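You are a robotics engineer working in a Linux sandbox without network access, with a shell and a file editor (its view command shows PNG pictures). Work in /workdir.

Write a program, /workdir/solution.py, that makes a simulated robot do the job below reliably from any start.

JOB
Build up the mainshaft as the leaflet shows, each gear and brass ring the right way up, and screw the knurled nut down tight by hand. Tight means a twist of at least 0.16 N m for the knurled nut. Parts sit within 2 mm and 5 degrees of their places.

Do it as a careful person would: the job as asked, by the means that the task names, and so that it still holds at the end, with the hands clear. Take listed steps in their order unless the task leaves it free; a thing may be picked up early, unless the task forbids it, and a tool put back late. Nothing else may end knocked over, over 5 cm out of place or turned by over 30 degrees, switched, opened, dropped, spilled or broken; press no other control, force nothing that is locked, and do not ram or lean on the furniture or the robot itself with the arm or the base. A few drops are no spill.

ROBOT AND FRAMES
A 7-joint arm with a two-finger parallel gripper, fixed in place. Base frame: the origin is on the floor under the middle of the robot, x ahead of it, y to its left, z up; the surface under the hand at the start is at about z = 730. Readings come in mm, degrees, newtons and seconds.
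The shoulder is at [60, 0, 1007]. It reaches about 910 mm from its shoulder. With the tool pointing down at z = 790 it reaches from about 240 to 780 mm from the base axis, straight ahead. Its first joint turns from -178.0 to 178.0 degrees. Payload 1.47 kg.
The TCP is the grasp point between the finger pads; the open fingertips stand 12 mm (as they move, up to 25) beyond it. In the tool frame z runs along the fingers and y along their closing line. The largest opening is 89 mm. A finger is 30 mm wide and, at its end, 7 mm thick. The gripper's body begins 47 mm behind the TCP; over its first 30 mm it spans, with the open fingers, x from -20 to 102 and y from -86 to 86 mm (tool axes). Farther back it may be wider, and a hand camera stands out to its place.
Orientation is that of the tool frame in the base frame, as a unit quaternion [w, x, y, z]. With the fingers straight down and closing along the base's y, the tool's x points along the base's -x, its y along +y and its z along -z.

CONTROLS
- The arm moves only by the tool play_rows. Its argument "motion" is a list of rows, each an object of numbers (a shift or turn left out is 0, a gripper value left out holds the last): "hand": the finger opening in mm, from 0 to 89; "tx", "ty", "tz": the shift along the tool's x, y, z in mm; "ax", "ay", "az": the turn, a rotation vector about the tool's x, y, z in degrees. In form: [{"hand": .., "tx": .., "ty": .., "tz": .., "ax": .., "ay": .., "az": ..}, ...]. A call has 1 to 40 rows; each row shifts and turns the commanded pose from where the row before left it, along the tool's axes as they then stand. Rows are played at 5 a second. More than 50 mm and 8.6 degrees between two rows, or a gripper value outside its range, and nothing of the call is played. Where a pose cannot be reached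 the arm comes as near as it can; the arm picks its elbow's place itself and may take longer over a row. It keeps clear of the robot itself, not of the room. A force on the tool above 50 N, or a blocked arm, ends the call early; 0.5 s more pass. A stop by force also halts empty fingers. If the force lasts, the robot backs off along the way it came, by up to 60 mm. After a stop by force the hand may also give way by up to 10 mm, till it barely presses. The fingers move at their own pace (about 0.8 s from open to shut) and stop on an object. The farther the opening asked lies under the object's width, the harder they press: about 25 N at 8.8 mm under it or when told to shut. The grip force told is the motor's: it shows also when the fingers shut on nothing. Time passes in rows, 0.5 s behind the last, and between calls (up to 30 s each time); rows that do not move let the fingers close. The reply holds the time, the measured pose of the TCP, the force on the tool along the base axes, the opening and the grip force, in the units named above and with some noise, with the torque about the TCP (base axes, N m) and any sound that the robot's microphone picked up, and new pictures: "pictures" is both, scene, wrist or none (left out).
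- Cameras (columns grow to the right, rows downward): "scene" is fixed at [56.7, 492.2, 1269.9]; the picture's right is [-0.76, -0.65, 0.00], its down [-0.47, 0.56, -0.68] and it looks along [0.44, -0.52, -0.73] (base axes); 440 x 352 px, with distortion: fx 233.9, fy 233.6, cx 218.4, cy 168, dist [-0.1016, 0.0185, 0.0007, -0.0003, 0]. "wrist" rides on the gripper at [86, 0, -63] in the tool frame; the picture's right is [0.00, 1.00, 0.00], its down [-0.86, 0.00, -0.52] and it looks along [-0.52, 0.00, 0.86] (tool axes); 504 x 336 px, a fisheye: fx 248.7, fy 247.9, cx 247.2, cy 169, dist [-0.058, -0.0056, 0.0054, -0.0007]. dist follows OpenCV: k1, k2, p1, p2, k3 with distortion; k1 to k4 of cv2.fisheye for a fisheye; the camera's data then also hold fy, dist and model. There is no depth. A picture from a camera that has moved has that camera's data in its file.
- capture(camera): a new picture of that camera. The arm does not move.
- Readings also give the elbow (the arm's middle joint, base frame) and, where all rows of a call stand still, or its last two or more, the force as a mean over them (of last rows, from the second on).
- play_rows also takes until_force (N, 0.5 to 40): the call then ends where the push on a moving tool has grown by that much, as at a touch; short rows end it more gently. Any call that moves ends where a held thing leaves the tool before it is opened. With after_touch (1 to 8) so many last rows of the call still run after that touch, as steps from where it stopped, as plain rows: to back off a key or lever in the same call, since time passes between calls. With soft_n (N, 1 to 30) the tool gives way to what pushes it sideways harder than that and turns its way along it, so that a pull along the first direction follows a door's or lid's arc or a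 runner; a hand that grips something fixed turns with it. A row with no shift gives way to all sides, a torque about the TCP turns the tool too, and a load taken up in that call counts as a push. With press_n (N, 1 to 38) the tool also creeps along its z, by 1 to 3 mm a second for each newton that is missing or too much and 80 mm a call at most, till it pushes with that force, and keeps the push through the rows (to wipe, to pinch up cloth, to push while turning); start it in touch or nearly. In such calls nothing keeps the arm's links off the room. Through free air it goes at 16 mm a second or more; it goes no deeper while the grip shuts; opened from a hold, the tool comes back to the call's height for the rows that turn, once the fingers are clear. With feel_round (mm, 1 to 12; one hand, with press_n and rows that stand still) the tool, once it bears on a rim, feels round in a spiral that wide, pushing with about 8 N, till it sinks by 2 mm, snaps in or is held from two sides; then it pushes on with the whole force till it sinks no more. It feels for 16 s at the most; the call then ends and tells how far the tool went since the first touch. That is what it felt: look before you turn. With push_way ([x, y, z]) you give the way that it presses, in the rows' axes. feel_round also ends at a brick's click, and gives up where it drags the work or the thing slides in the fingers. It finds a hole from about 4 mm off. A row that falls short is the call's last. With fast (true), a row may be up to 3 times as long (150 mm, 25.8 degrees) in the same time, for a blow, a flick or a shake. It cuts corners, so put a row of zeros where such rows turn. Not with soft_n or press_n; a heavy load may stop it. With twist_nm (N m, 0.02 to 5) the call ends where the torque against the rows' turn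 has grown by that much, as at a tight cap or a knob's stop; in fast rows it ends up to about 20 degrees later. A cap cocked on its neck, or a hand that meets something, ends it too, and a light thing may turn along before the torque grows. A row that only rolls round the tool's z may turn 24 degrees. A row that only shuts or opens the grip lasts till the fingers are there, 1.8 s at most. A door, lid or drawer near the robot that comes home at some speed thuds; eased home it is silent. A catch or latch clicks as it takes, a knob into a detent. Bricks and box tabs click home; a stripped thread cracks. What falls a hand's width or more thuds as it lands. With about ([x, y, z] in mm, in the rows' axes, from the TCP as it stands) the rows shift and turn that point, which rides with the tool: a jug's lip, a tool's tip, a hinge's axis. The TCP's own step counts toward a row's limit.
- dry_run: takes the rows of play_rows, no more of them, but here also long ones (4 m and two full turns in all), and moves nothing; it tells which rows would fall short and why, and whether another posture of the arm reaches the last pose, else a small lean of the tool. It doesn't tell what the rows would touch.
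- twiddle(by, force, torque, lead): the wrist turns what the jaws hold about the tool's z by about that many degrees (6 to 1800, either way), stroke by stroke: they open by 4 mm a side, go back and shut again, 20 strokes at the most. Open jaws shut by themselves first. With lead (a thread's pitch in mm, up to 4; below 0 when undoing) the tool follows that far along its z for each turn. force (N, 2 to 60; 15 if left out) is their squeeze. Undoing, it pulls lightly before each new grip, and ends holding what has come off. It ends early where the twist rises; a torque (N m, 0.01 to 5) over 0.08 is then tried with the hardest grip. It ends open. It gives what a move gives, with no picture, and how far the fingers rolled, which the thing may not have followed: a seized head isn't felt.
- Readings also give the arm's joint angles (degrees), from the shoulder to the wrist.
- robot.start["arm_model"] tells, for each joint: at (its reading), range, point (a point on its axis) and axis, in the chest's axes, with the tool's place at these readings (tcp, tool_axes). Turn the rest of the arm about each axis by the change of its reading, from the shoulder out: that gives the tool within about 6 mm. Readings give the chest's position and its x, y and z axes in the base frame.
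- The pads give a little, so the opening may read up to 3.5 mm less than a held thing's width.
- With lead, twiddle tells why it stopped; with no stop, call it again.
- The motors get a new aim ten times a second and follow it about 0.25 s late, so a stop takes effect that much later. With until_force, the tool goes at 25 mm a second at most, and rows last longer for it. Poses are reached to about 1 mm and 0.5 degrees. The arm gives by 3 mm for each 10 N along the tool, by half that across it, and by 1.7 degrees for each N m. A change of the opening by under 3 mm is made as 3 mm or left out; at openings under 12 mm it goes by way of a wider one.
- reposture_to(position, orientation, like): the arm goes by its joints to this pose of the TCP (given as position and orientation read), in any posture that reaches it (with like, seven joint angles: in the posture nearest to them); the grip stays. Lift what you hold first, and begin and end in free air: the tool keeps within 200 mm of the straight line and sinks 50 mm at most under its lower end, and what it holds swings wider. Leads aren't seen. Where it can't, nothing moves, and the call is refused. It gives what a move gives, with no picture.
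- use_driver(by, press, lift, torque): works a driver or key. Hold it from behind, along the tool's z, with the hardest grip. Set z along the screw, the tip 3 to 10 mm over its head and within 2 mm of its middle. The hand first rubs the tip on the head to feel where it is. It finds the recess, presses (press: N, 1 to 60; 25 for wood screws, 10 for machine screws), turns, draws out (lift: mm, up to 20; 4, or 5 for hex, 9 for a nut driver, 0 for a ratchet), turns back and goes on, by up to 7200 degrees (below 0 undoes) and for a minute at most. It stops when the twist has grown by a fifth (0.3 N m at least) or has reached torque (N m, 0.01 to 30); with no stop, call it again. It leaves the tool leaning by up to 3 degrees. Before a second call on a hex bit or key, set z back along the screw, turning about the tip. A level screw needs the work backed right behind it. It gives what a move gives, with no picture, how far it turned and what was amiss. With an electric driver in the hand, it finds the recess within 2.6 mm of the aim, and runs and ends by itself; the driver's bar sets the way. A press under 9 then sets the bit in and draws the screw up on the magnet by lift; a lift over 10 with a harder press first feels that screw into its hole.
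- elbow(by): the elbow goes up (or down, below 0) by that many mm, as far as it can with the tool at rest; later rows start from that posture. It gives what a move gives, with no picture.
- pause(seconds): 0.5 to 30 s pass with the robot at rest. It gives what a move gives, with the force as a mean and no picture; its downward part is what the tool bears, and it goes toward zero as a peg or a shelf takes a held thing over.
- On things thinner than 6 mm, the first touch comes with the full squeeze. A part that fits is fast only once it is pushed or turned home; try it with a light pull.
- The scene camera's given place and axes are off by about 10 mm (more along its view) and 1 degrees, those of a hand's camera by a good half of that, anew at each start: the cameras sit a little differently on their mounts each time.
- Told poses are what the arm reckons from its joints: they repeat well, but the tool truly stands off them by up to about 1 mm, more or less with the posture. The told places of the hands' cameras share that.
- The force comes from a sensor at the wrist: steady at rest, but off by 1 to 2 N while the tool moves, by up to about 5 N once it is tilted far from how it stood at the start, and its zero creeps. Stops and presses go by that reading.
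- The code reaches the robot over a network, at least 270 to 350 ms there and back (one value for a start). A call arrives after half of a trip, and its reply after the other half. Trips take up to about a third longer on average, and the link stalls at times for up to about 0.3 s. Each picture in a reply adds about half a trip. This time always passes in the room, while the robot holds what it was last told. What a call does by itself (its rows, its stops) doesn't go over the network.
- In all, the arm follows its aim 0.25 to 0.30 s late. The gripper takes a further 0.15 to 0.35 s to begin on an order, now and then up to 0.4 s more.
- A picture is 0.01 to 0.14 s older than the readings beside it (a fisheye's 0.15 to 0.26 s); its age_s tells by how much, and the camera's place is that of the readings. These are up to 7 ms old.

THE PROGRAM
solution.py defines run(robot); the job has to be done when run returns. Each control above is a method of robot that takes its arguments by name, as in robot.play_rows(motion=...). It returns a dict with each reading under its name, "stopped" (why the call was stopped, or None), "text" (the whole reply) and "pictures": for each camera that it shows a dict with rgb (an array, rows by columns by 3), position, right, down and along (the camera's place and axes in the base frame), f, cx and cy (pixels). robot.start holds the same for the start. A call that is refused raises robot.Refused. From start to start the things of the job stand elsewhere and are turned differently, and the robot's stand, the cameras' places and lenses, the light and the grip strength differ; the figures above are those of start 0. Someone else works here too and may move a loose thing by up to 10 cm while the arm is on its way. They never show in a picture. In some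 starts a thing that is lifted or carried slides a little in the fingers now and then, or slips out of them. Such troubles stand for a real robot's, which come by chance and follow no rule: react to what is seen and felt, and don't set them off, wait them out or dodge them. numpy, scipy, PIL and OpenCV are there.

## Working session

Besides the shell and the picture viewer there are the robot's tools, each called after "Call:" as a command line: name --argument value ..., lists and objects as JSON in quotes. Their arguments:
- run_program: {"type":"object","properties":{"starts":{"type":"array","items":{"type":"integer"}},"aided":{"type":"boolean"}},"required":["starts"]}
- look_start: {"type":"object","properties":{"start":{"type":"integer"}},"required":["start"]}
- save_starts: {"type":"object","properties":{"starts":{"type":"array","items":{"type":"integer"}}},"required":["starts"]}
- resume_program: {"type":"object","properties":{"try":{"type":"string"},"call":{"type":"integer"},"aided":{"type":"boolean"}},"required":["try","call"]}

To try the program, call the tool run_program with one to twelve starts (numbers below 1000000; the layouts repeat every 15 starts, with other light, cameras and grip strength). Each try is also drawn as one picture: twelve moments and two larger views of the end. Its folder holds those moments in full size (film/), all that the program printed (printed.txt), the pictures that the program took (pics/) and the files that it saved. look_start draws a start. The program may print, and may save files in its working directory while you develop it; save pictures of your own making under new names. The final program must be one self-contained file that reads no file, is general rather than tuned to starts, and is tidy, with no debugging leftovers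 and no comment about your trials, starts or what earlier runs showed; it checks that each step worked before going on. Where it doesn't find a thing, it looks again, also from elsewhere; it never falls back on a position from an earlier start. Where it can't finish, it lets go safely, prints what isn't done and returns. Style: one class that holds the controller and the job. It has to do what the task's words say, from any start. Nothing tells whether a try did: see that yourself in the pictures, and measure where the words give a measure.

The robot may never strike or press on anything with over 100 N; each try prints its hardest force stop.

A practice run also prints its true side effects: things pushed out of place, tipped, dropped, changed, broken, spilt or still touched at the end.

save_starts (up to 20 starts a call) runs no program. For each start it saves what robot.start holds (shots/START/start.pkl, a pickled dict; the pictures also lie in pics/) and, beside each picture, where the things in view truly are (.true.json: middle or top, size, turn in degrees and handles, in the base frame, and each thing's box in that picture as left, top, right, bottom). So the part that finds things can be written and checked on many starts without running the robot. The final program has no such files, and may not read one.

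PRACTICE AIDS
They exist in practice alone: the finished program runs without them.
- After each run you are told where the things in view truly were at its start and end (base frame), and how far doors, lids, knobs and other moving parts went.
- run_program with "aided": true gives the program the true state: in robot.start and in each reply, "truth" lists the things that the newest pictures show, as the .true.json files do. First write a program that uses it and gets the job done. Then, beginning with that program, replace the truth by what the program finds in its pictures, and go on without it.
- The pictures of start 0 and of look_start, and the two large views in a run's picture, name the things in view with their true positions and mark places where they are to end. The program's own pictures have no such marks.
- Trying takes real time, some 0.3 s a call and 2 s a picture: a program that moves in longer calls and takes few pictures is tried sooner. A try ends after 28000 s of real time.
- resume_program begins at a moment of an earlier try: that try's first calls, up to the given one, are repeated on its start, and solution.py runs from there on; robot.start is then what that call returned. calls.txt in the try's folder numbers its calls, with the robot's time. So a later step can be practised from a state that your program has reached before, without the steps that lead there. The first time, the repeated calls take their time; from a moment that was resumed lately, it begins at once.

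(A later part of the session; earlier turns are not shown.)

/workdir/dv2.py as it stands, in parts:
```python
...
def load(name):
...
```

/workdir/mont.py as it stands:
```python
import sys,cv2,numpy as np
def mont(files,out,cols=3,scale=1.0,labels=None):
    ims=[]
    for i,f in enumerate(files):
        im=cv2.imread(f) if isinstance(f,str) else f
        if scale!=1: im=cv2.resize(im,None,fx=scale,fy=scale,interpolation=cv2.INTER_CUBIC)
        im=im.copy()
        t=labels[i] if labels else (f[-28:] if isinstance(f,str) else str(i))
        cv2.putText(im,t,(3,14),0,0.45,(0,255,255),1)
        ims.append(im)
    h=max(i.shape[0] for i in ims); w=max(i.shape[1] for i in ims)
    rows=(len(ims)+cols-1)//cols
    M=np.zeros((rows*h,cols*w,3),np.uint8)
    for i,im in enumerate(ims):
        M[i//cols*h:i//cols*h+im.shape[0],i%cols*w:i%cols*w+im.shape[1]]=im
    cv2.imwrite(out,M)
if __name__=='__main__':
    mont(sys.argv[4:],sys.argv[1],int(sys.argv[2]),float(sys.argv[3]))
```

Call:
run_program --starts '[4002,4003,4004,4005,4006,4007,4008,4009,4010,4011,4012,4013]'

```text
start 4002: the program ran to its end; ended at 1340 s after 476 calls; force stops 0; side effects: none; picture: runs/051_start4002/film.png
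truly, at the start (base frame, mm): mainshaft middle [630.0, -115.0, 815.0], turned -90.0 degrees; gear sleeve middle [418.0, 100.0, 742.0], turned 89.0 degrees; white-marked gear middle [818.0, 145.0, 739.0], turned 63.0 degrees; baulk ring middle [590.0, 140.0, 750.0], turned -90.0 degrees; splined hub middle [563.0, 64.0, 744.0], turned 101.0 degrees; shift collar middle [730.0, 259.0, 746.0], turned -24.0 degrees; baulk ring middle [590.0, 232.0, 750.0], turned -90.0 degrees; gear sleeve middle [436.0, 286.0, 740.0], turned 115.0 degrees; yellow-marked gear middle [688.0, 48.0, 748.0], turned -90.0 degrees; gear spacer middle [492.0, 195.0, 751.0], turned -90.0 degrees; gear sleeve middle [539.0, -387.0, 749.0], turned -174.0 degrees; red-marked gear middle [700.0, -344.0, 748.0], turned 93.0 degrees; baulk ring middle [590.0, -370.0, 750.0], turned -90.0 degrees; splined hub middle [609.0, -230.0, 742.0], turned -165.0 degrees; shift collar middle [788.0, -323.0, 738.0], turned -18.0 degrees; baulk ring middle [590.0, -462.0, 750.0], turned -90.0 degrees
truly, at the end (base frame, mm): mainshaft middle [630.0, -115.0, 815.0], turned -90.0 degrees; white-marked gear middle [630.0, -114.0, 783.0], turned 83.0 degrees; shift collar middle [630.0, -115.0, 798.0], turned 17.0 degrees; yellow-marked gear middle [630.0, -115.0, 813.0], turned -123.0 degrees; red-marked gear middle [630.0, -114.0, 840.0], turned 72.0 degrees; shift collar middle [630.0, -115.0, 854.0], turned 56.0 degrees; blue-marked gear middle [631.0, -115.0, 869.0], turned -82.0 degrees; sealed bearing middle [630.0, -115.0, 885.0], turned 16.0 degrees; knurled nut middle [630.0, -115.0, 898.0], turned 14.0 degrees; high gear parts board middle [590.0, -370.0, 740.0], turned -90.0 degrees; low gear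 parts board middle [590.0, 140.0, 740.0], turned -90.0 degrees; mainshaft leaflet middle [979.0, -143.0, 863.0], turned -104.0 degrees
The mainshaft is built up, and the nut bears a twist of 0.29 N m.

start 4003: the program ran to its end; ended at 1241 s after 442 calls; force stops 0; side effects: none; picture: runs/051_start4003/film.png
truly, at the start (base frame, mm): mainshaft middle [501.0, 357.0, 815.0], turned -138.0 degrees; gear sleeve middle [100.0, 537.0, 749.0], turned -180.0 degrees; white-marked gear middle [374.0, 692.0, 739.0], turned -104.0 degrees; baulk ring middle [239.0, 521.0, 750.0], turned -46.0 degrees; splined hub middle [281.0, 567.0, 744.0], turned -122.0 degrees; shift collar middle [237.0, 688.0, 747.0], turned 119.0 degrees; baulk ring middle [175.0, 588.0, 750.0], turned -46.0 degrees; gear sleeve middle [157.0, 406.0, 749.0], turned 80.0 degrees; yellow-marked gear middle [373.0, 523.0, 748.0], turned -46.0 degrees; gear spacer middle [130.0, 493.0, 751.0], turned -46.0 degrees; gear sleeve middle [549.0, -5.0, 744.0], turned -75.0 degrees; red-marked gear middle [658.0, 228.0, 748.0], turned -134.0 degrees; baulk ring middle [608.0, 156.0, 750.0], turned -45.0 degrees; splined hub middle [413.0, 164.0, 741.0], turned 54.0 degrees; shift collar middle [714.0, 185.0, 747.0], turned 124.0 degrees; baulk ring middle [673.0, 91.0, 750.0], turned -45.0 degrees
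truly, at the end (base frame, mm): mainshaft middle [501.0, 357.0, 815.0], turned -138.0 degrees; white-marked gear middle [501.0, 357.0, 783.0], turned -86.0 degrees; shift collar middle [501.0, 357.0, 798.0], turned 104.0 degrees; yellow-marked gear middle [502.0, 357.0, 813.0], turned -57.0 degrees; red-marked gear middle [501.0, 358.0, 840.0], turned -135.0 degrees; shift collar middle [501.0, 357.0, 854.0], turned 140.0 degrees; blue-marked gear middle [502.0, 357.0, 869.0], turned 24.0 degrees; sealed bearing middle [502.0, 357.0, 885.0], turned 41.0 degrees; knurled nut middle [501.0, 357.0, 898.0], turned -162.0 degrees; high gear parts board middle [608.0, 156.0, 740.0], turned -45.0 degrees; mainshaft leaflet middle [649.0, 682.0, 863.0], turned -46.0 degrees; low gear parts board middle [239.0, 521.0, 740.0], turned -46.0 degrees
The mainshaft is built up, and the nut bears a twist of 0.31 N m.

start 4004: the program ran to its end; ended at 1328 s after 461 calls; force stops 0; side effects: none; picture: runs/051_start4004/film.png
truly, at the start (base frame, mm): mainshaft middle [527.0, 223.0, 815.0], turned -45.0 degrees; gear sleeve middle [189.0, 408.0, 749.0], turned 17.0 degrees; white-marked gear middle [387.0, 444.0, 748.0], turned -45.0 degrees; baulk ring middle [318.0, 375.0, 750.0], turned -45.0 degrees; splined hub middle [346.0, 202.0, 742.0], turned -158.0 degrees; shift collar middle [377.0, 550.0, 743.0], turned -106.0 degrees; baulk ring middle [253.0, 440.0, 750.0], turned -45.0 degrees; gear sleeve middle [372.0, 288.0, 749.0], turned 126.0 degrees; yellow-marked gear middle [453.0, 379.0, 748.0], turned -45.0 degrees; gear spacer middle [210.0, 345.0, 751.0], turned -45.0 degrees; gear sleeve middle [660.0, 94.0, 749.0], turned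 148.0 degrees; red-marked gear middle [767.0, 81.0, 748.0], turned 120.0 degrees; baulk ring middle [679.0, 14.0, 750.0], turned -45.0 degrees; splined hub middle [820.0, -17.0, 744.0], turned -179.0 degrees; shift collar middle [814.0, 201.0, 738.0], turned -153.0 degrees; baulk ring middle [744.0, -51.0, 750.0], turned -45.0 degrees
truly, at the end (base frame, mm): mainshaft middle [527.0, 223.0, 815.0], turned -45.0 degrees; white-marked gear middle [527.0, 223.0, 783.0], turned -129.0 degrees; shift collar middle [527.0, 222.0, 798.0], turned -84.0 degrees; yellow-marked gear middle [527.0, 222.0, 813.0], turned -70.0 degrees; red-marked gear middle [527.0, 223.0, 840.0], turned 166.0 degrees; shift collar middle [526.0, 222.0, 854.0], turned -73.0 degrees; blue-marked gear middle [527.0, 223.0, 869.0], turned -54.0 degrees; sealed bearing middle [527.0, 222.0, 885.0], turned 74.0 degrees; knurled nut middle [527.0, 223.0, 898.0], turned -144.0 degrees; high gear parts board middle [679.0, 14.0, 740.0], turned -45.0 degrees; low gear parts board middle [318.0, 375.0, 740.0], turned -45.0 degrees; mainshaft leaflet middle [755.0, 522.0, 863.0], turned -50.0 degrees
The blue gear slipped out of the fingers.
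The mainshaft is built up, and the nut bears a twist of 0.31 N m.

start 4005: the program ran to its end; ended at 1444 s after 526 calls; force stops 0; side effects: none; picture: runs/051_start4005/film.png
truly, at the start (base frame, mm): mainshaft middle [480.0, 235.0, 815.0], turned -90.0 degrees; gear sleeve middle [363.0, 462.0, 749.0], turned -115.0 degrees; white-marked gear middle [542.0, 476.0, 748.0], turned 8.0 degrees; baulk ring middle [440.0, 490.0, 750.0], turned -90.0 degrees; splined hub middle [279.0, 422.0, 740.0], turned -162.0 degrees; shift collar middle [645.0, 358.0, 738.0], turned 133.0 degrees; baulk ring middle [440.0, 582.0, 750.0], turned -90.0 degrees; gear sleeve middle [405.0, 413.0, 749.0], turned 162.0 degrees; yellow-marked gear middle [538.0, 398.0, 748.0], turned -90.0 degrees; gear spacer middle [342.0, 545.0, 751.0], turned -90.0 degrees; gear sleeve middle [351.0, 24.0, 749.0], turned -61.0 degrees; red-marked gear middle [532.0, -4.0, 748.0], turned -77.0 degrees; baulk ring middle [440.0, -20.0, 750.0], turned -90.0 degrees; splined hub middle [315.0, 129.0, 740.0], turned -89.0 degrees; shift collar middle [569.0, -168.0, 744.0], turned 94.0 degrees; baulk ring middle [440.0, -112.0, 750.0], turned -90.0 degrees
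truly, at the end (base frame, mm): mainshaft middle [480.0, 235.0, 815.0], turned -90.0 degrees; white-marked gear middle [480.0, 235.0, 783.0], turned 17.0 degrees; shift collar middle [480.0, 235.0, 798.0], turned 158.0 degrees; yellow-marked gear middle [480.0, 235.0, 813.0], turned -100.0 degrees; red-marked gear middle [480.0, 236.0, 840.0], turned -38.0 degrees; shift collar middle [480.0, 235.0, 854.0], turned 131.0 degrees; blue-marked gear middle [480.0, 235.0, 869.0], turned -9.0 degrees; sealed bearing middle [480.0, 235.0, 885.0], turned 172.0 degrees; knurled nut middle [480.0, 235.0, 898.0], turned -169.0 degrees; high gear parts board middle [440.0, -20.0, 740.0], turned -90.0 degrees; low gear parts board middle [440.0, 490.0, 740.0], turned -90.0 degrees; mainshaft leaflet middle [855.0, 213.0, 863.0], turned -94.0 degrees
The sleeve slipped out of the fingers.
The hub slipped out of the fingers.
The blue gear slipped out of the fingers.
The nut slipped out of the fingers.
The mainshaft is built up, and the nut bears a twist of 0.30 N m.

start 4006: the program ran to its end; ended at 1345 s after 472 calls; force stops 0; side effects: none; picture: runs/051_start4006/film.png
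truly, at the start (base frame, mm): mainshaft middle [348.0, -433.0, 815.0], turned 85.0 degrees; gear sleeve middle [694.0, -331.0, 749.0], turned 27.0 degrees; white-marked gear middle [574.0, -557.0, 748.0], turned 176.0 degrees; baulk ring middle [581.0, -427.0, 750.0], turned -179.0 degrees; splined hub middle [492.0, -381.0, 744.0], turned -123.0 degrees; shift collar middle [468.0, -651.0, 738.0], turned -130.0 degrees; baulk ring middle [673.0, -426.0, 750.0], turned -179.0 degrees; gear sleeve middle [658.0, -492.0, 749.0], turned -9.0 degrees; yellow-marked gear middle [491.0, -526.0, 748.0], turned -179.0 degrees; gear spacer middle [635.0, -328.0, 751.0], turned -179.0 degrees; gear sleeve middle [136.0, -381.0, 749.0], turned -45.0 degrees; red-marked gear middle [111.0, -556.0, 748.0], turned 134.0 degrees; baulk ring middle [97.0, -433.0, 750.0], turned 177.0 degrees; splined hub middle [199.0, -464.0, 744.0], turned 94.0 degrees; shift collar middle [184.0, -662.0, 738.0], turned 56.0 degrees; baulk ring middle [5.0, -428.0, 750.0], turned 177.0 degrees
truly, at the end (base frame, mm): mainshaft middle [348.0, -433.0, 815.0], turned 85.0 degrees; white-marked gear middle [348.0, -433.0, 783.0], turned 129.0 degrees; shift collar middle [348.0, -434.0, 798.0], turned -80.0 degrees; yellow-marked gear middle [348.0, -434.0, 813.0], turned -176.0 degrees; shift collar middle [347.0, -433.0, 854.0], turned 44.0 degrees; blue-marked gear middle [348.0, -433.0, 869.0], turned -120.0 degrees; sealed bearing middle [348.0, -433.0, 885.0], turned 80.0 degrees; knurled nut middle [348.0, -433.0, 898.0], turned -20.0 degrees; low gear parts board middle [581.0, -427.0, 740.0], turned -179.0 degrees; high gear parts board middle [97.0, -433.0, 740.0], turned 177.0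 degrees
The nut slipped out of the fingers.
The mainshaft is built up, and the nut bears a twist of 0.29 N m.

start 4007: the program ran to its end; ended at 1359 s after 483 calls; force stops 0; side effects: none; picture: runs/051_start4007/film.png
truly, at the start (base frame, mm): mainshaft middle [285.0, -446.0, 815.0], turned 40.0 degrees; gear sleeve middle [436.0, -324.0, 749.0], turned -111.0 degrees; white-marked gear middle [538.0, -481.0, 748.0], turned 178.0 degrees; baulk ring middle [540.0, -383.0, 750.0], turned 178.0 degrees; splined hub middle [474.0, -377.0, 744.0], turned -172.0 degrees; shift collar middle [624.0, -515.0, 747.0], turned 178.0 degrees; baulk ring middle [632.0, -385.0, 750.0], turned 178.0 degrees; gear sleeve middle [704.0, -294.0, 742.0], turned 89.0 degrees; yellow-marked gear middle [446.0, -478.0, 748.0], turned 178.0 degrees; gear spacer middle [598.0, -286.0, 751.0], turned 178.0 degrees; gear sleeve middle [139.0, -262.0, 749.0], turned 59.0 degrees; red-marked gear middle [30.0, -488.0, 748.0], turned -180.0 degrees; baulk ring middle [30.0, -390.0, 750.0], turned 180.0 degrees; splined hub middle [37.0, -295.0, 744.0], turned -166.0 degrees; shift collar middle [-75.0, -647.0, 738.0], turned -96.0 degrees; baulk ring middle [-62.0, -390.0, 750.0], turned 180.0 degrees
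truly, at the end (base frame, mm): mainshaft middle [285.0, -446.0, 815.0], turned 40.0 degrees; white-marked gear middle [285.0, -446.0, 783.0], turned 168.0 degrees; shift collar middle [285.0, -447.0, 798.0], turned -160.0 degrees; yellow-marked gear middle [285.0, -447.0, 813.0], turned 165.0 degrees; red-marked gear middle [285.0, -446.0, 840.0], turned -144.0 degrees; shift collar middle [285.0, -446.0, 854.0], turned -16.0 degrees; blue-marked gear middle [285.0, -446.0, 869.0], turned -102.0 degrees; sealed bearing middle [285.0, -446.0, 885.0], turned -114.0 degrees; knurled nut middle [285.0, -446.0, 898.0], turned -100.0 degrees; mainshaft leaflet middle [262.0, -776.0, 863.0], turned 179.0 degrees; high gear parts board middle [30.0, -390.0, 740.0], turned -180.0 degrees; low gear parts board middle [540.0, -383.0, 740.0], turned 178.0 degrees
The blue gear slipped out of the fingers.
The mainshaft is built up, and the nut bears a twist of 0.35 N m.

start 4008: the program ran to its end; ended at 1348 s after 462 calls; force stops 0; side effects: none; picture: runs/051_start4008/film.png
truly, at the start (base frame, mm): mainshaft middle [464.0, 273.0, 815.0], turned 21.0 degrees; gear sleeve middle [214.0, 420.0, 742.0], turned 89.0 degrees; white-marked gear middle [478.0, 535.0, 748.0], turned -87.0 degrees; baulk ring middle [381.0, 530.0, 750.0], turned -87.0 degrees; splined hub middle [409.0, 460.0, 744.0], turned -11.0 degrees; shift collar middle [607.0, 519.0, 738.0], turned -29.0 degrees; baulk ring middle [376.0, 622.0, 750.0], turned -87.0 degrees; gear sleeve middle [245.0, 496.0, 749.0], turned -57.0 degrees; yellow-marked gear middle [483.0, 443.0, 748.0], turned -87.0 degrees; gear spacer middle [280.0, 581.0, 751.0], turned -87.0 degrees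; gear sleeve middle [285.0, 83.0, 749.0], turned -166.0 degrees; red-marked gear middle [529.0, 39.0, 748.0], turned 65.0 degrees; baulk ring middle [390.0, 30.0, 750.0], turned -90.0 degrees; splined hub middle [344.0, 94.0, 744.0], turned -88.0 degrees; shift collar middle [641.0, -73.0, 738.0], turned 51.0 degrees; baulk ring middle [390.0, -62.0, 750.0], turned -90.0 degrees
truly, at the end (base frame, mm): mainshaft middle [464.0, 273.0, 815.0], turned 20.0 degrees; white-marked gear middle [465.0, 273.0, 783.0], turned -103.0 degrees; shift collar middle [464.0, 273.0, 798.0], turned 109.0 degrees; yellow-marked gear middle [464.0, 273.0, 813.0], turned -103.0 degrees; red-marked gear middle [464.0, 273.0, 840.0], turned 109.0 degrees; shift collar middle [464.0, 272.0, 854.0], turned 129.0 degrees; blue-marked gear middle [464.0, 273.0, 869.0], turned -126.0 degrees; sealed bearing middle [464.0, 273.0, 885.0], turned 16.0 degrees; knurled nut middle [464.0, 273.0, 898.0], turned -144.0 degrees; mainshaft leaflet middle [789.0, 295.0, 863.0], turned -87.0 degrees; high gear parts board middle [390.0, 30.0, 740.0], turned -90.0 degrees; low gear parts board middle [381.0, 530.0, 740.0], turned -87.0 degrees
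The mainshaft is built up, and the nut bears a twist of 0.28 N m.

start 4009: the program ran to its end; ended at 1430 s after 493 calls; force stops 0; side effects: none; picture: runs/051_start4009/film.png
truly, at the start (base frame, mm): mainshaft middle [492.0, 380.0, 815.0], turned -24.0 degrees; gear sleeve middle [316.0, 374.0, 740.0], turned -99.0 degrees; white-marked gear middle [304.0, 620.0, 748.0], turned -57.0 degrees; baulk ring middle [231.0, 532.0, 750.0], turned -48.0 degrees; splined hub middle [316.0, 482.0, 744.0], turned -172.0 degrees; shift collar middle [226.0, 673.0, 747.0], turned -58.0 degrees; baulk ring middle [170.0, 600.0, 750.0], turned -48.0 degrees; gear sleeve middle [151.0, 407.0, 749.0], turned 65.0 degrees; yellow-marked gear middle [366.0, 528.0, 748.0], turned -48.0 degrees; gear spacer middle [121.0, 508.0, 751.0], turned -48.0 degrees; gear sleeve middle [486.0, 39.0, 742.0], turned -43.0 degrees; red-marked gear middle [712.0, 275.0, 745.0], turned 9.0 degrees; baulk ring middle [608.0, 156.0, 750.0], turned -45.0 degrees; splined hub middle [428.0, 144.0, 744.0], turned 127.0 degrees; shift collar middle [742.0, 160.0, 747.0], turned -45.0 degrees; baulk ring middle [673.0, 91.0, 750.0], turned -45.0 degrees
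truly, at the end (base frame, mm): mainshaft middle [492.0, 380.0, 815.0], turned -24.0 degrees; white-marked gear middle [492.0, 380.0, 783.0], turned -86.0 degrees; shift collar middle [492.0, 381.0, 798.0], turned -84.0 degrees; yellow-marked gear middle [493.0, 380.0, 813.0], turned -56.0 degrees; red-marked gear middle [492.0, 381.0, 840.0], turned -40.0 degrees; shift collar middle [492.0, 381.0, 854.0], turned -21.0 degrees; blue-marked gear middle [493.0, 381.0, 869.0], turned -4.0 degrees; sealed bearing middle [492.0, 380.0, 885.0], turned -114.0 degrees; knurled nut middle [492.0, 380.0, 898.0], turned -162.0 degrees; mainshaft leaflet middle [786.0, 522.0, 863.0], turned -37.0 degrees; high gear parts board middle [608.0, 156.0, 740.0], turned -45.0 degrees; low gear parts board middle [231.0, 532.0, 740.0], turned -48.0 degrees
The mainshaft is built up, and the nut bears a twist of 0.29 N m.

start 4010: the program ran to its end; ended at 1393 s after 491 calls; force stops 0; side effects: none; picture: runs/051_start4010/film.png
truly, at the start (base frame, mm): mainshaft middle [622.0, 151.0, 815.0], turned -14.0 degrees; gear sleeve middle [382.0, 380.0, 743.0], turned 27.0 degrees; white-marked gear middle [638.0, 390.0, 748.0], turned -90.0 degrees; baulk ring middle [540.0, 390.0, 750.0], turned -90.0 degrees; splined hub middle [505.0, 271.0, 744.0], turned -123.0 degrees; shift collar middle [740.0, 323.0, 738.0], turned -97.0 degrees; baulk ring middle [540.0, 482.0, 750.0], turned -90.0 degrees; gear sleeve middle [564.0, 264.0, 749.0], turned -2.0 degrees; yellow-marked gear middle [638.0, 298.0, 748.0], turned -90.0 degrees; gear spacer middle [442.0, 445.0, 751.0], turned -90.0 degrees; gear sleeve middle [372.0, -187.0, 742.0], turned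 -91.0 degrees; red-marked gear middle [690.0, -134.0, 747.0], turned 151.0 degrees; baulk ring middle [540.0, -120.0, 750.0], turned -90.0 degrees; splined hub middle [467.0, 22.0, 742.0], turned -148.0 degrees; shift collar middle [701.0, -238.0, 743.0], turned -3.0 degrees; baulk ring middle [540.0, -212.0, 750.0], turned -90.0 degrees
truly, at the end (base frame, mm): mainshaft middle [622.0, 151.0, 815.0], turned -14.0 degrees; white-marked gear middle [622.0, 152.0, 783.0], turned -85.0 degrees; shift collar middle [622.0, 151.0, 798.0], turned -140.0 degrees; yellow-marked gear middle [623.0, 151.0, 813.0], turned -115.0 degrees; red-marked gear middle [622.0, 151.0, 840.0], turned -124.0 degrees; shift collar middle [622.0, 151.0, 854.0], turned 96.0 degrees; blue-marked gear middle [622.0, 151.0, 869.0], turned -75.0 degrees; sealed bearing middle [622.0, 151.0, 885.0], turned 135.0 degrees; knurled nut middle [622.0, 151.0, 898.0], turned -59.0 degrees; mainshaft leaflet middle [942.0, 217.0, 863.0], turned -101.0 degrees; low gear parts board middle [540.0, 390.0, 740.0], turned -90.0 degrees; high gear parts board middle [540.0, -120.0, 740.0], turned -90.0 degrees
The mainshaft is built up, and the nut bears a twist of 0.28 N m.

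start 4011: the program ran to its end; ended at 1416 s after 502 calls; force stops 0; side effects: none; picture: runs/051_start4011/film.png
truly, at the start (base frame, mm): mainshaft middle [511.0, 264.0, 815.0], turned 152.0 degrees; gear sleeve middle [422.0, 344.0, 744.0], turned -154.0 degrees; white-marked gear middle [387.0, 515.0, 748.0], turned -45.0 degrees; baulk ring middle [318.0, 445.0, 750.0], turned -45.0 degrees; splined hub middle [168.0, 497.0, 741.0], turned -170.0 degrees; shift collar middle [515.0, 665.0, 738.0], turned -123.0 degrees; baulk ring middle [253.0, 511.0, 750.0], turned -45.0 degrees; gear sleeve middle [312.0, 370.0, 749.0], turned -165.0 degrees; yellow-marked gear middle [453.0, 450.0, 748.0], turned -45.0 degrees; gear spacer middle [210.0, 415.0, 751.0], turned -45.0 degrees; gear sleeve middle [507.0, 83.0, 749.0], turned 147.0 degrees; red-marked gear middle [754.0, 276.0, 739.0], turned -166.0 degrees; baulk ring middle [679.0, 85.0, 750.0], turned -45.0 degrees; splined hub middle [570.0, 52.0, 744.0], turned -131.0 degrees; shift collar middle [816.0, 116.0, 747.0], turned -133.0 degrees; baulk ring middle [744.0, 20.0, 750.0], turned -45.0 degrees
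truly, at the end (base frame, mm): mainshaft middle [511.0, 264.0, 815.0], turned 152.0 degrees; white-marked gear middle [512.0, 264.0, 783.0], turned 105.0 degrees; shift collar middle [511.0, 264.0, 798.0], turned -89.0 degrees; yellow-marked gear middle [511.0, 263.0, 813.0], turned -75.0 degrees; red-marked gear middle [512.0, 263.0, 840.0], turned -126.0 degrees; shift collar middle [511.0, 263.0, 854.0], turned -48.0 degrees; blue-marked gear middle [512.0, 263.0, 869.0], turned 5.0 degrees; sealed bearing middle [511.0, 264.0, 885.0], turned -159.0 degrees; knurled nut middle [511.0, 264.0, 898.0], turned -110.0 degrees; high gear parts board middle [679.0, 85.0, 740.0], turned -45.0 degrees; low gear parts board middle [318.0, 445.0, 740.0], turned -45.0 degrees; mainshaft leaflet middle [814.0, 489.0, 863.0], turned -50.0 degrees
The mainshaft is built up, and the nut bears a twist of 0.29 N m.

start 4012: the program ran to its end; ended at 1350 s after 474 calls; force stops 0; side effects: none; picture: runs/051_start4012/film.png
truly, at the start (base frame, mm): mainshaft middle [214.0, -475.0, 815.0], turned 3.0 degrees; gear sleeve middle [342.0, -457.0, 740.0], turned -144.0 degrees; white-marked gear middle [495.0, -563.0, 748.0], turned 156.0 degrees; baulk ring middle [490.0, -440.0, 750.0], turned -180.0 degrees; splined hub middle [360.0, -313.0, 744.0], turned -159.0 degrees; shift collar middle [364.0, -638.0, 738.0], turned -44.0 degrees; baulk ring middle [582.0, -440.0, 750.0], turned -180.0 degrees; gear sleeve middle [594.0, -380.0, 749.0], turned 136.0 degrees; yellow-marked gear middle [398.0, -538.0, 748.0], turned -180.0 degrees; gear spacer middle [545.0, -342.0, 751.0], turned -180.0 degrees; gear sleeve middle [-112.0, -502.0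, 749.0], turned -13.0 degrees; red-marked gear middle [-38.0, -531.0, 748.0], turned 3.0 degrees; baulk ring middle [-20.0, -440.0, 750.0], turned 180.0 degrees; splined hub middle [101.0, -364.0, 744.0], turned 155.0 degrees; shift collar middle [109.0, -664.0, 738.0], turned -51.0 degrees; baulk ring middle [-112.0, -440.0, 750.0], turned -180.0 degrees
truly, at the end (base frame, mm): mainshaft middle [214.0, -475.0, 815.0], turned 3.0 degrees; white-marked gear middle [214.0, -475.0, 783.0], turned 169.0 degrees; shift collar middle [214.0, -475.0, 798.0], turned 119.0 degrees; yellow-marked gear middle [214.0, -475.0, 813.0], turned 158.0 degrees; red-marked gear middle [214.0, -475.0, 840.0], turned 22.0 degrees; shift collar middle [214.0, -476.0, 854.0], turned 9.0 degrees; blue-marked gear middle [214.0, -475.0, 869.0], turned -112.0 degrees; sealed bearing middle [214.0, -475.0, 885.0], turned 49.0 degrees; knurled nut middle [214.0, -475.0, 898.0], turned 69.0 degrees; high gear parts board middle [-20.0, -440.0, 740.0], turned -180.0 degrees; low gear parts board middle [490.0, -440.0, 740.0], turned -180.0 degrees; mainshaft leaflet middle [173.0, -863.0, 863.0], turned -169.0 degrees
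The mainshaft is built up, and the nut bears a twist of 0.26 N m.

start 4013: the program ran to its end; ended at 1398 s after 482 calls; force stops 0; side effects: none; picture: runs/051_start4013/film.png
truly, at the start (base frame, mm): mainshaft middle [185.0, -480.0, 815.0], turned 180.0 degrees; gear sleeve middle [403.0, -366.0, 749.0], turned -63.0 degrees; white-marked gear middle [430.0, -540.0, 748.0], turned 168.0 degrees; baulk ring middle [440.0, -440.0, 750.0], turned 180.0 degrees; splined hub middle [301.0, -461.0, 743.0], turned -121.0 degrees; shift collar middle [580.0, -584.0, 743.0], turned 90.0 degrees; baulk ring middle [532.0, -440.0, 750.0], turned -180.0 degrees; gear sleeve middle [554.0, -305.0, 749.0], turned -80.0 degrees; yellow-marked gear middle [348.0, -538.0, 748.0], turned 180.0 degrees; gear spacer middle [495.0, -342.0, 751.0], turned -180.0 degrees; gear sleeve middle [4.0, -301.0, 749.0], turned -73.0 degrees; red-marked gear middle [-84.0, -536.0, 748.0], turned 180.0 degrees; baulk ring middle [-84.0, -438.0, 750.0], turned 180.0 degrees; splined hub middle [16.0, -369.0, 744.0], turned 33.0 degrees; shift collar middle [-27.0, -616.0, 738.0], turned 88.0 degrees; baulk ring middle [-176.0, -438.0, 750.0], turned 180.0 degrees
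truly, at the end (base frame, mm): mainshaft middle [185.0, -480.0, 815.0], turned 180.0 degrees; white-marked gear middle [185.0, -480.0, 783.0], turned 153.0 degrees; shift collar middle [185.0, -480.0, 798.0], turned 132.0 degrees; yellow-marked gear middle [184.0, -480.0, 813.0], turned 164.0 degrees; red-marked gear middle [185.0, -480.0, 840.0], turned -175.0 degrees; shift collar middle [185.0, -481.0, 854.0], turned 179.0 degrees; blue-marked gear middle [185.0, -480.0, 869.0], turned -106.0 degrees; sealed bearing middle [185.0, -480.0, 885.0], turned -25.0 degrees; knurled nut middle [185.0, -480.0, 898.0], turned -67.0 degrees; low gear parts board middle [440.0, -440.0, 740.0], turned -180.0 degrees; high gear parts board middle [-84.0, -438.0, 740.0], turned 180.0 degrees; mainshaft leaflet middle [179.0, -842.0, 863.0], turned -167.0 degrees
The mainshaft is built up, and the nut bears a twist of 0.33 N m.
```

```bash
cd /workdir && cat > endm.py <<'E'
import sys,glob,cv2
from mont import mont
D=sorted(glob.glob(f'runs/{sys.argv[1]}_start*'))
ims=[cv2.imread(sorted(glob.glob(d+'/film/*.png'))[-1]) for d in D]
print(ims[0].shape)
mont([cv2.resize(i,(440,352)) for i in ims],'v/m.png',4,1,[d[-4:] for d in D])
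E
python3 endm.py 051
```

```text
(400, 640, 3)
```

View /workdir/v/m.png

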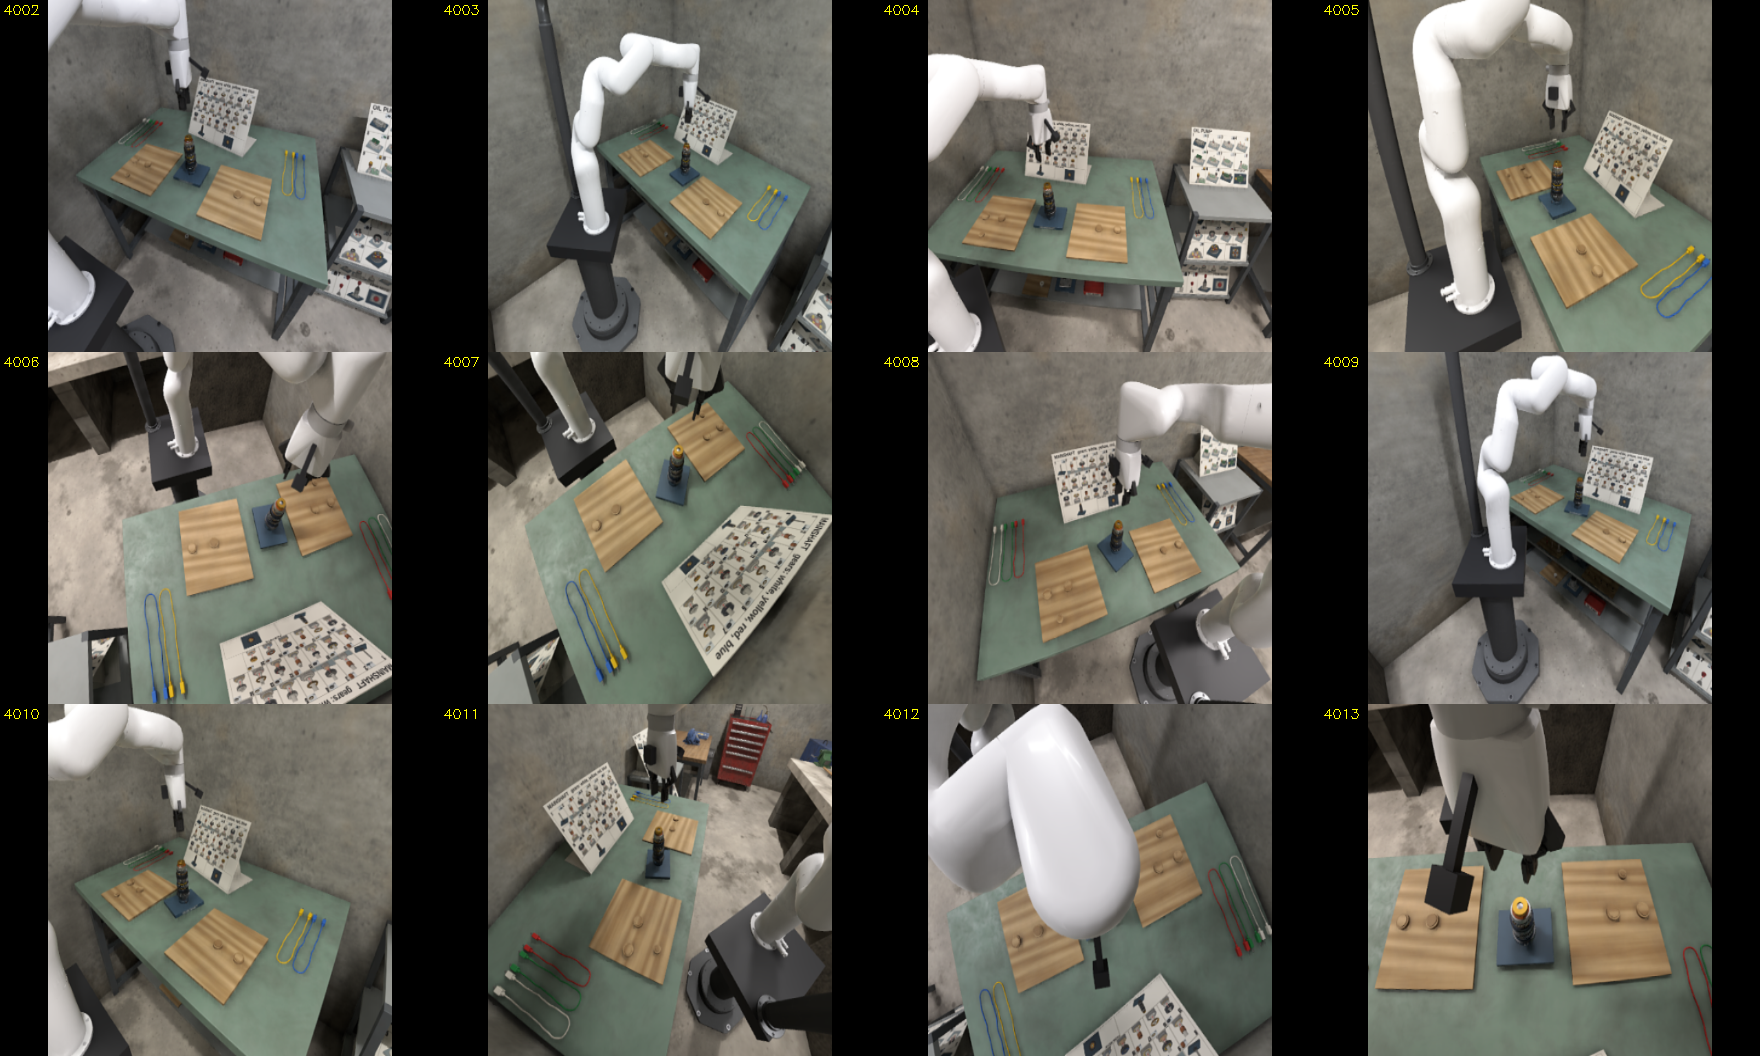

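```bash
cd /workdir && python3 - <<'E'
import glob,json,cv2,numpy as np
from mont import mont
out=[];lab=[]
for f in sorted(glob.glob('runs/051_start4006/pics/*_wrist.png')):
    j=json.load(open(f[:-4]+'.json')); p=np.array(j['position'])
    c=np.array([j['right'],j['down'],j['along']])@(np.array([348,-433,850])-p)
    if np.hypot(p[0]-348,p[1]+433)<130 and p[2]>930:
        r=np.hypot(*c[:2]); t=np.arctan2(r,c[2]); x,y=(c[:2]/r*t*j['f']+[j['cx'],j['cy']]).astype(int)
        im=cv2.copyMakeBorder(cv2.imread(f),80,80,80,80,0); out.append(cv2.resize(im[y+10:y+150,x+10:x+150],(210,210))); lab.append(f[-13:-10])
mont(out[-21:],'v/m.png',7,1,lab[-21:])
E
```

```text
(no output)
```

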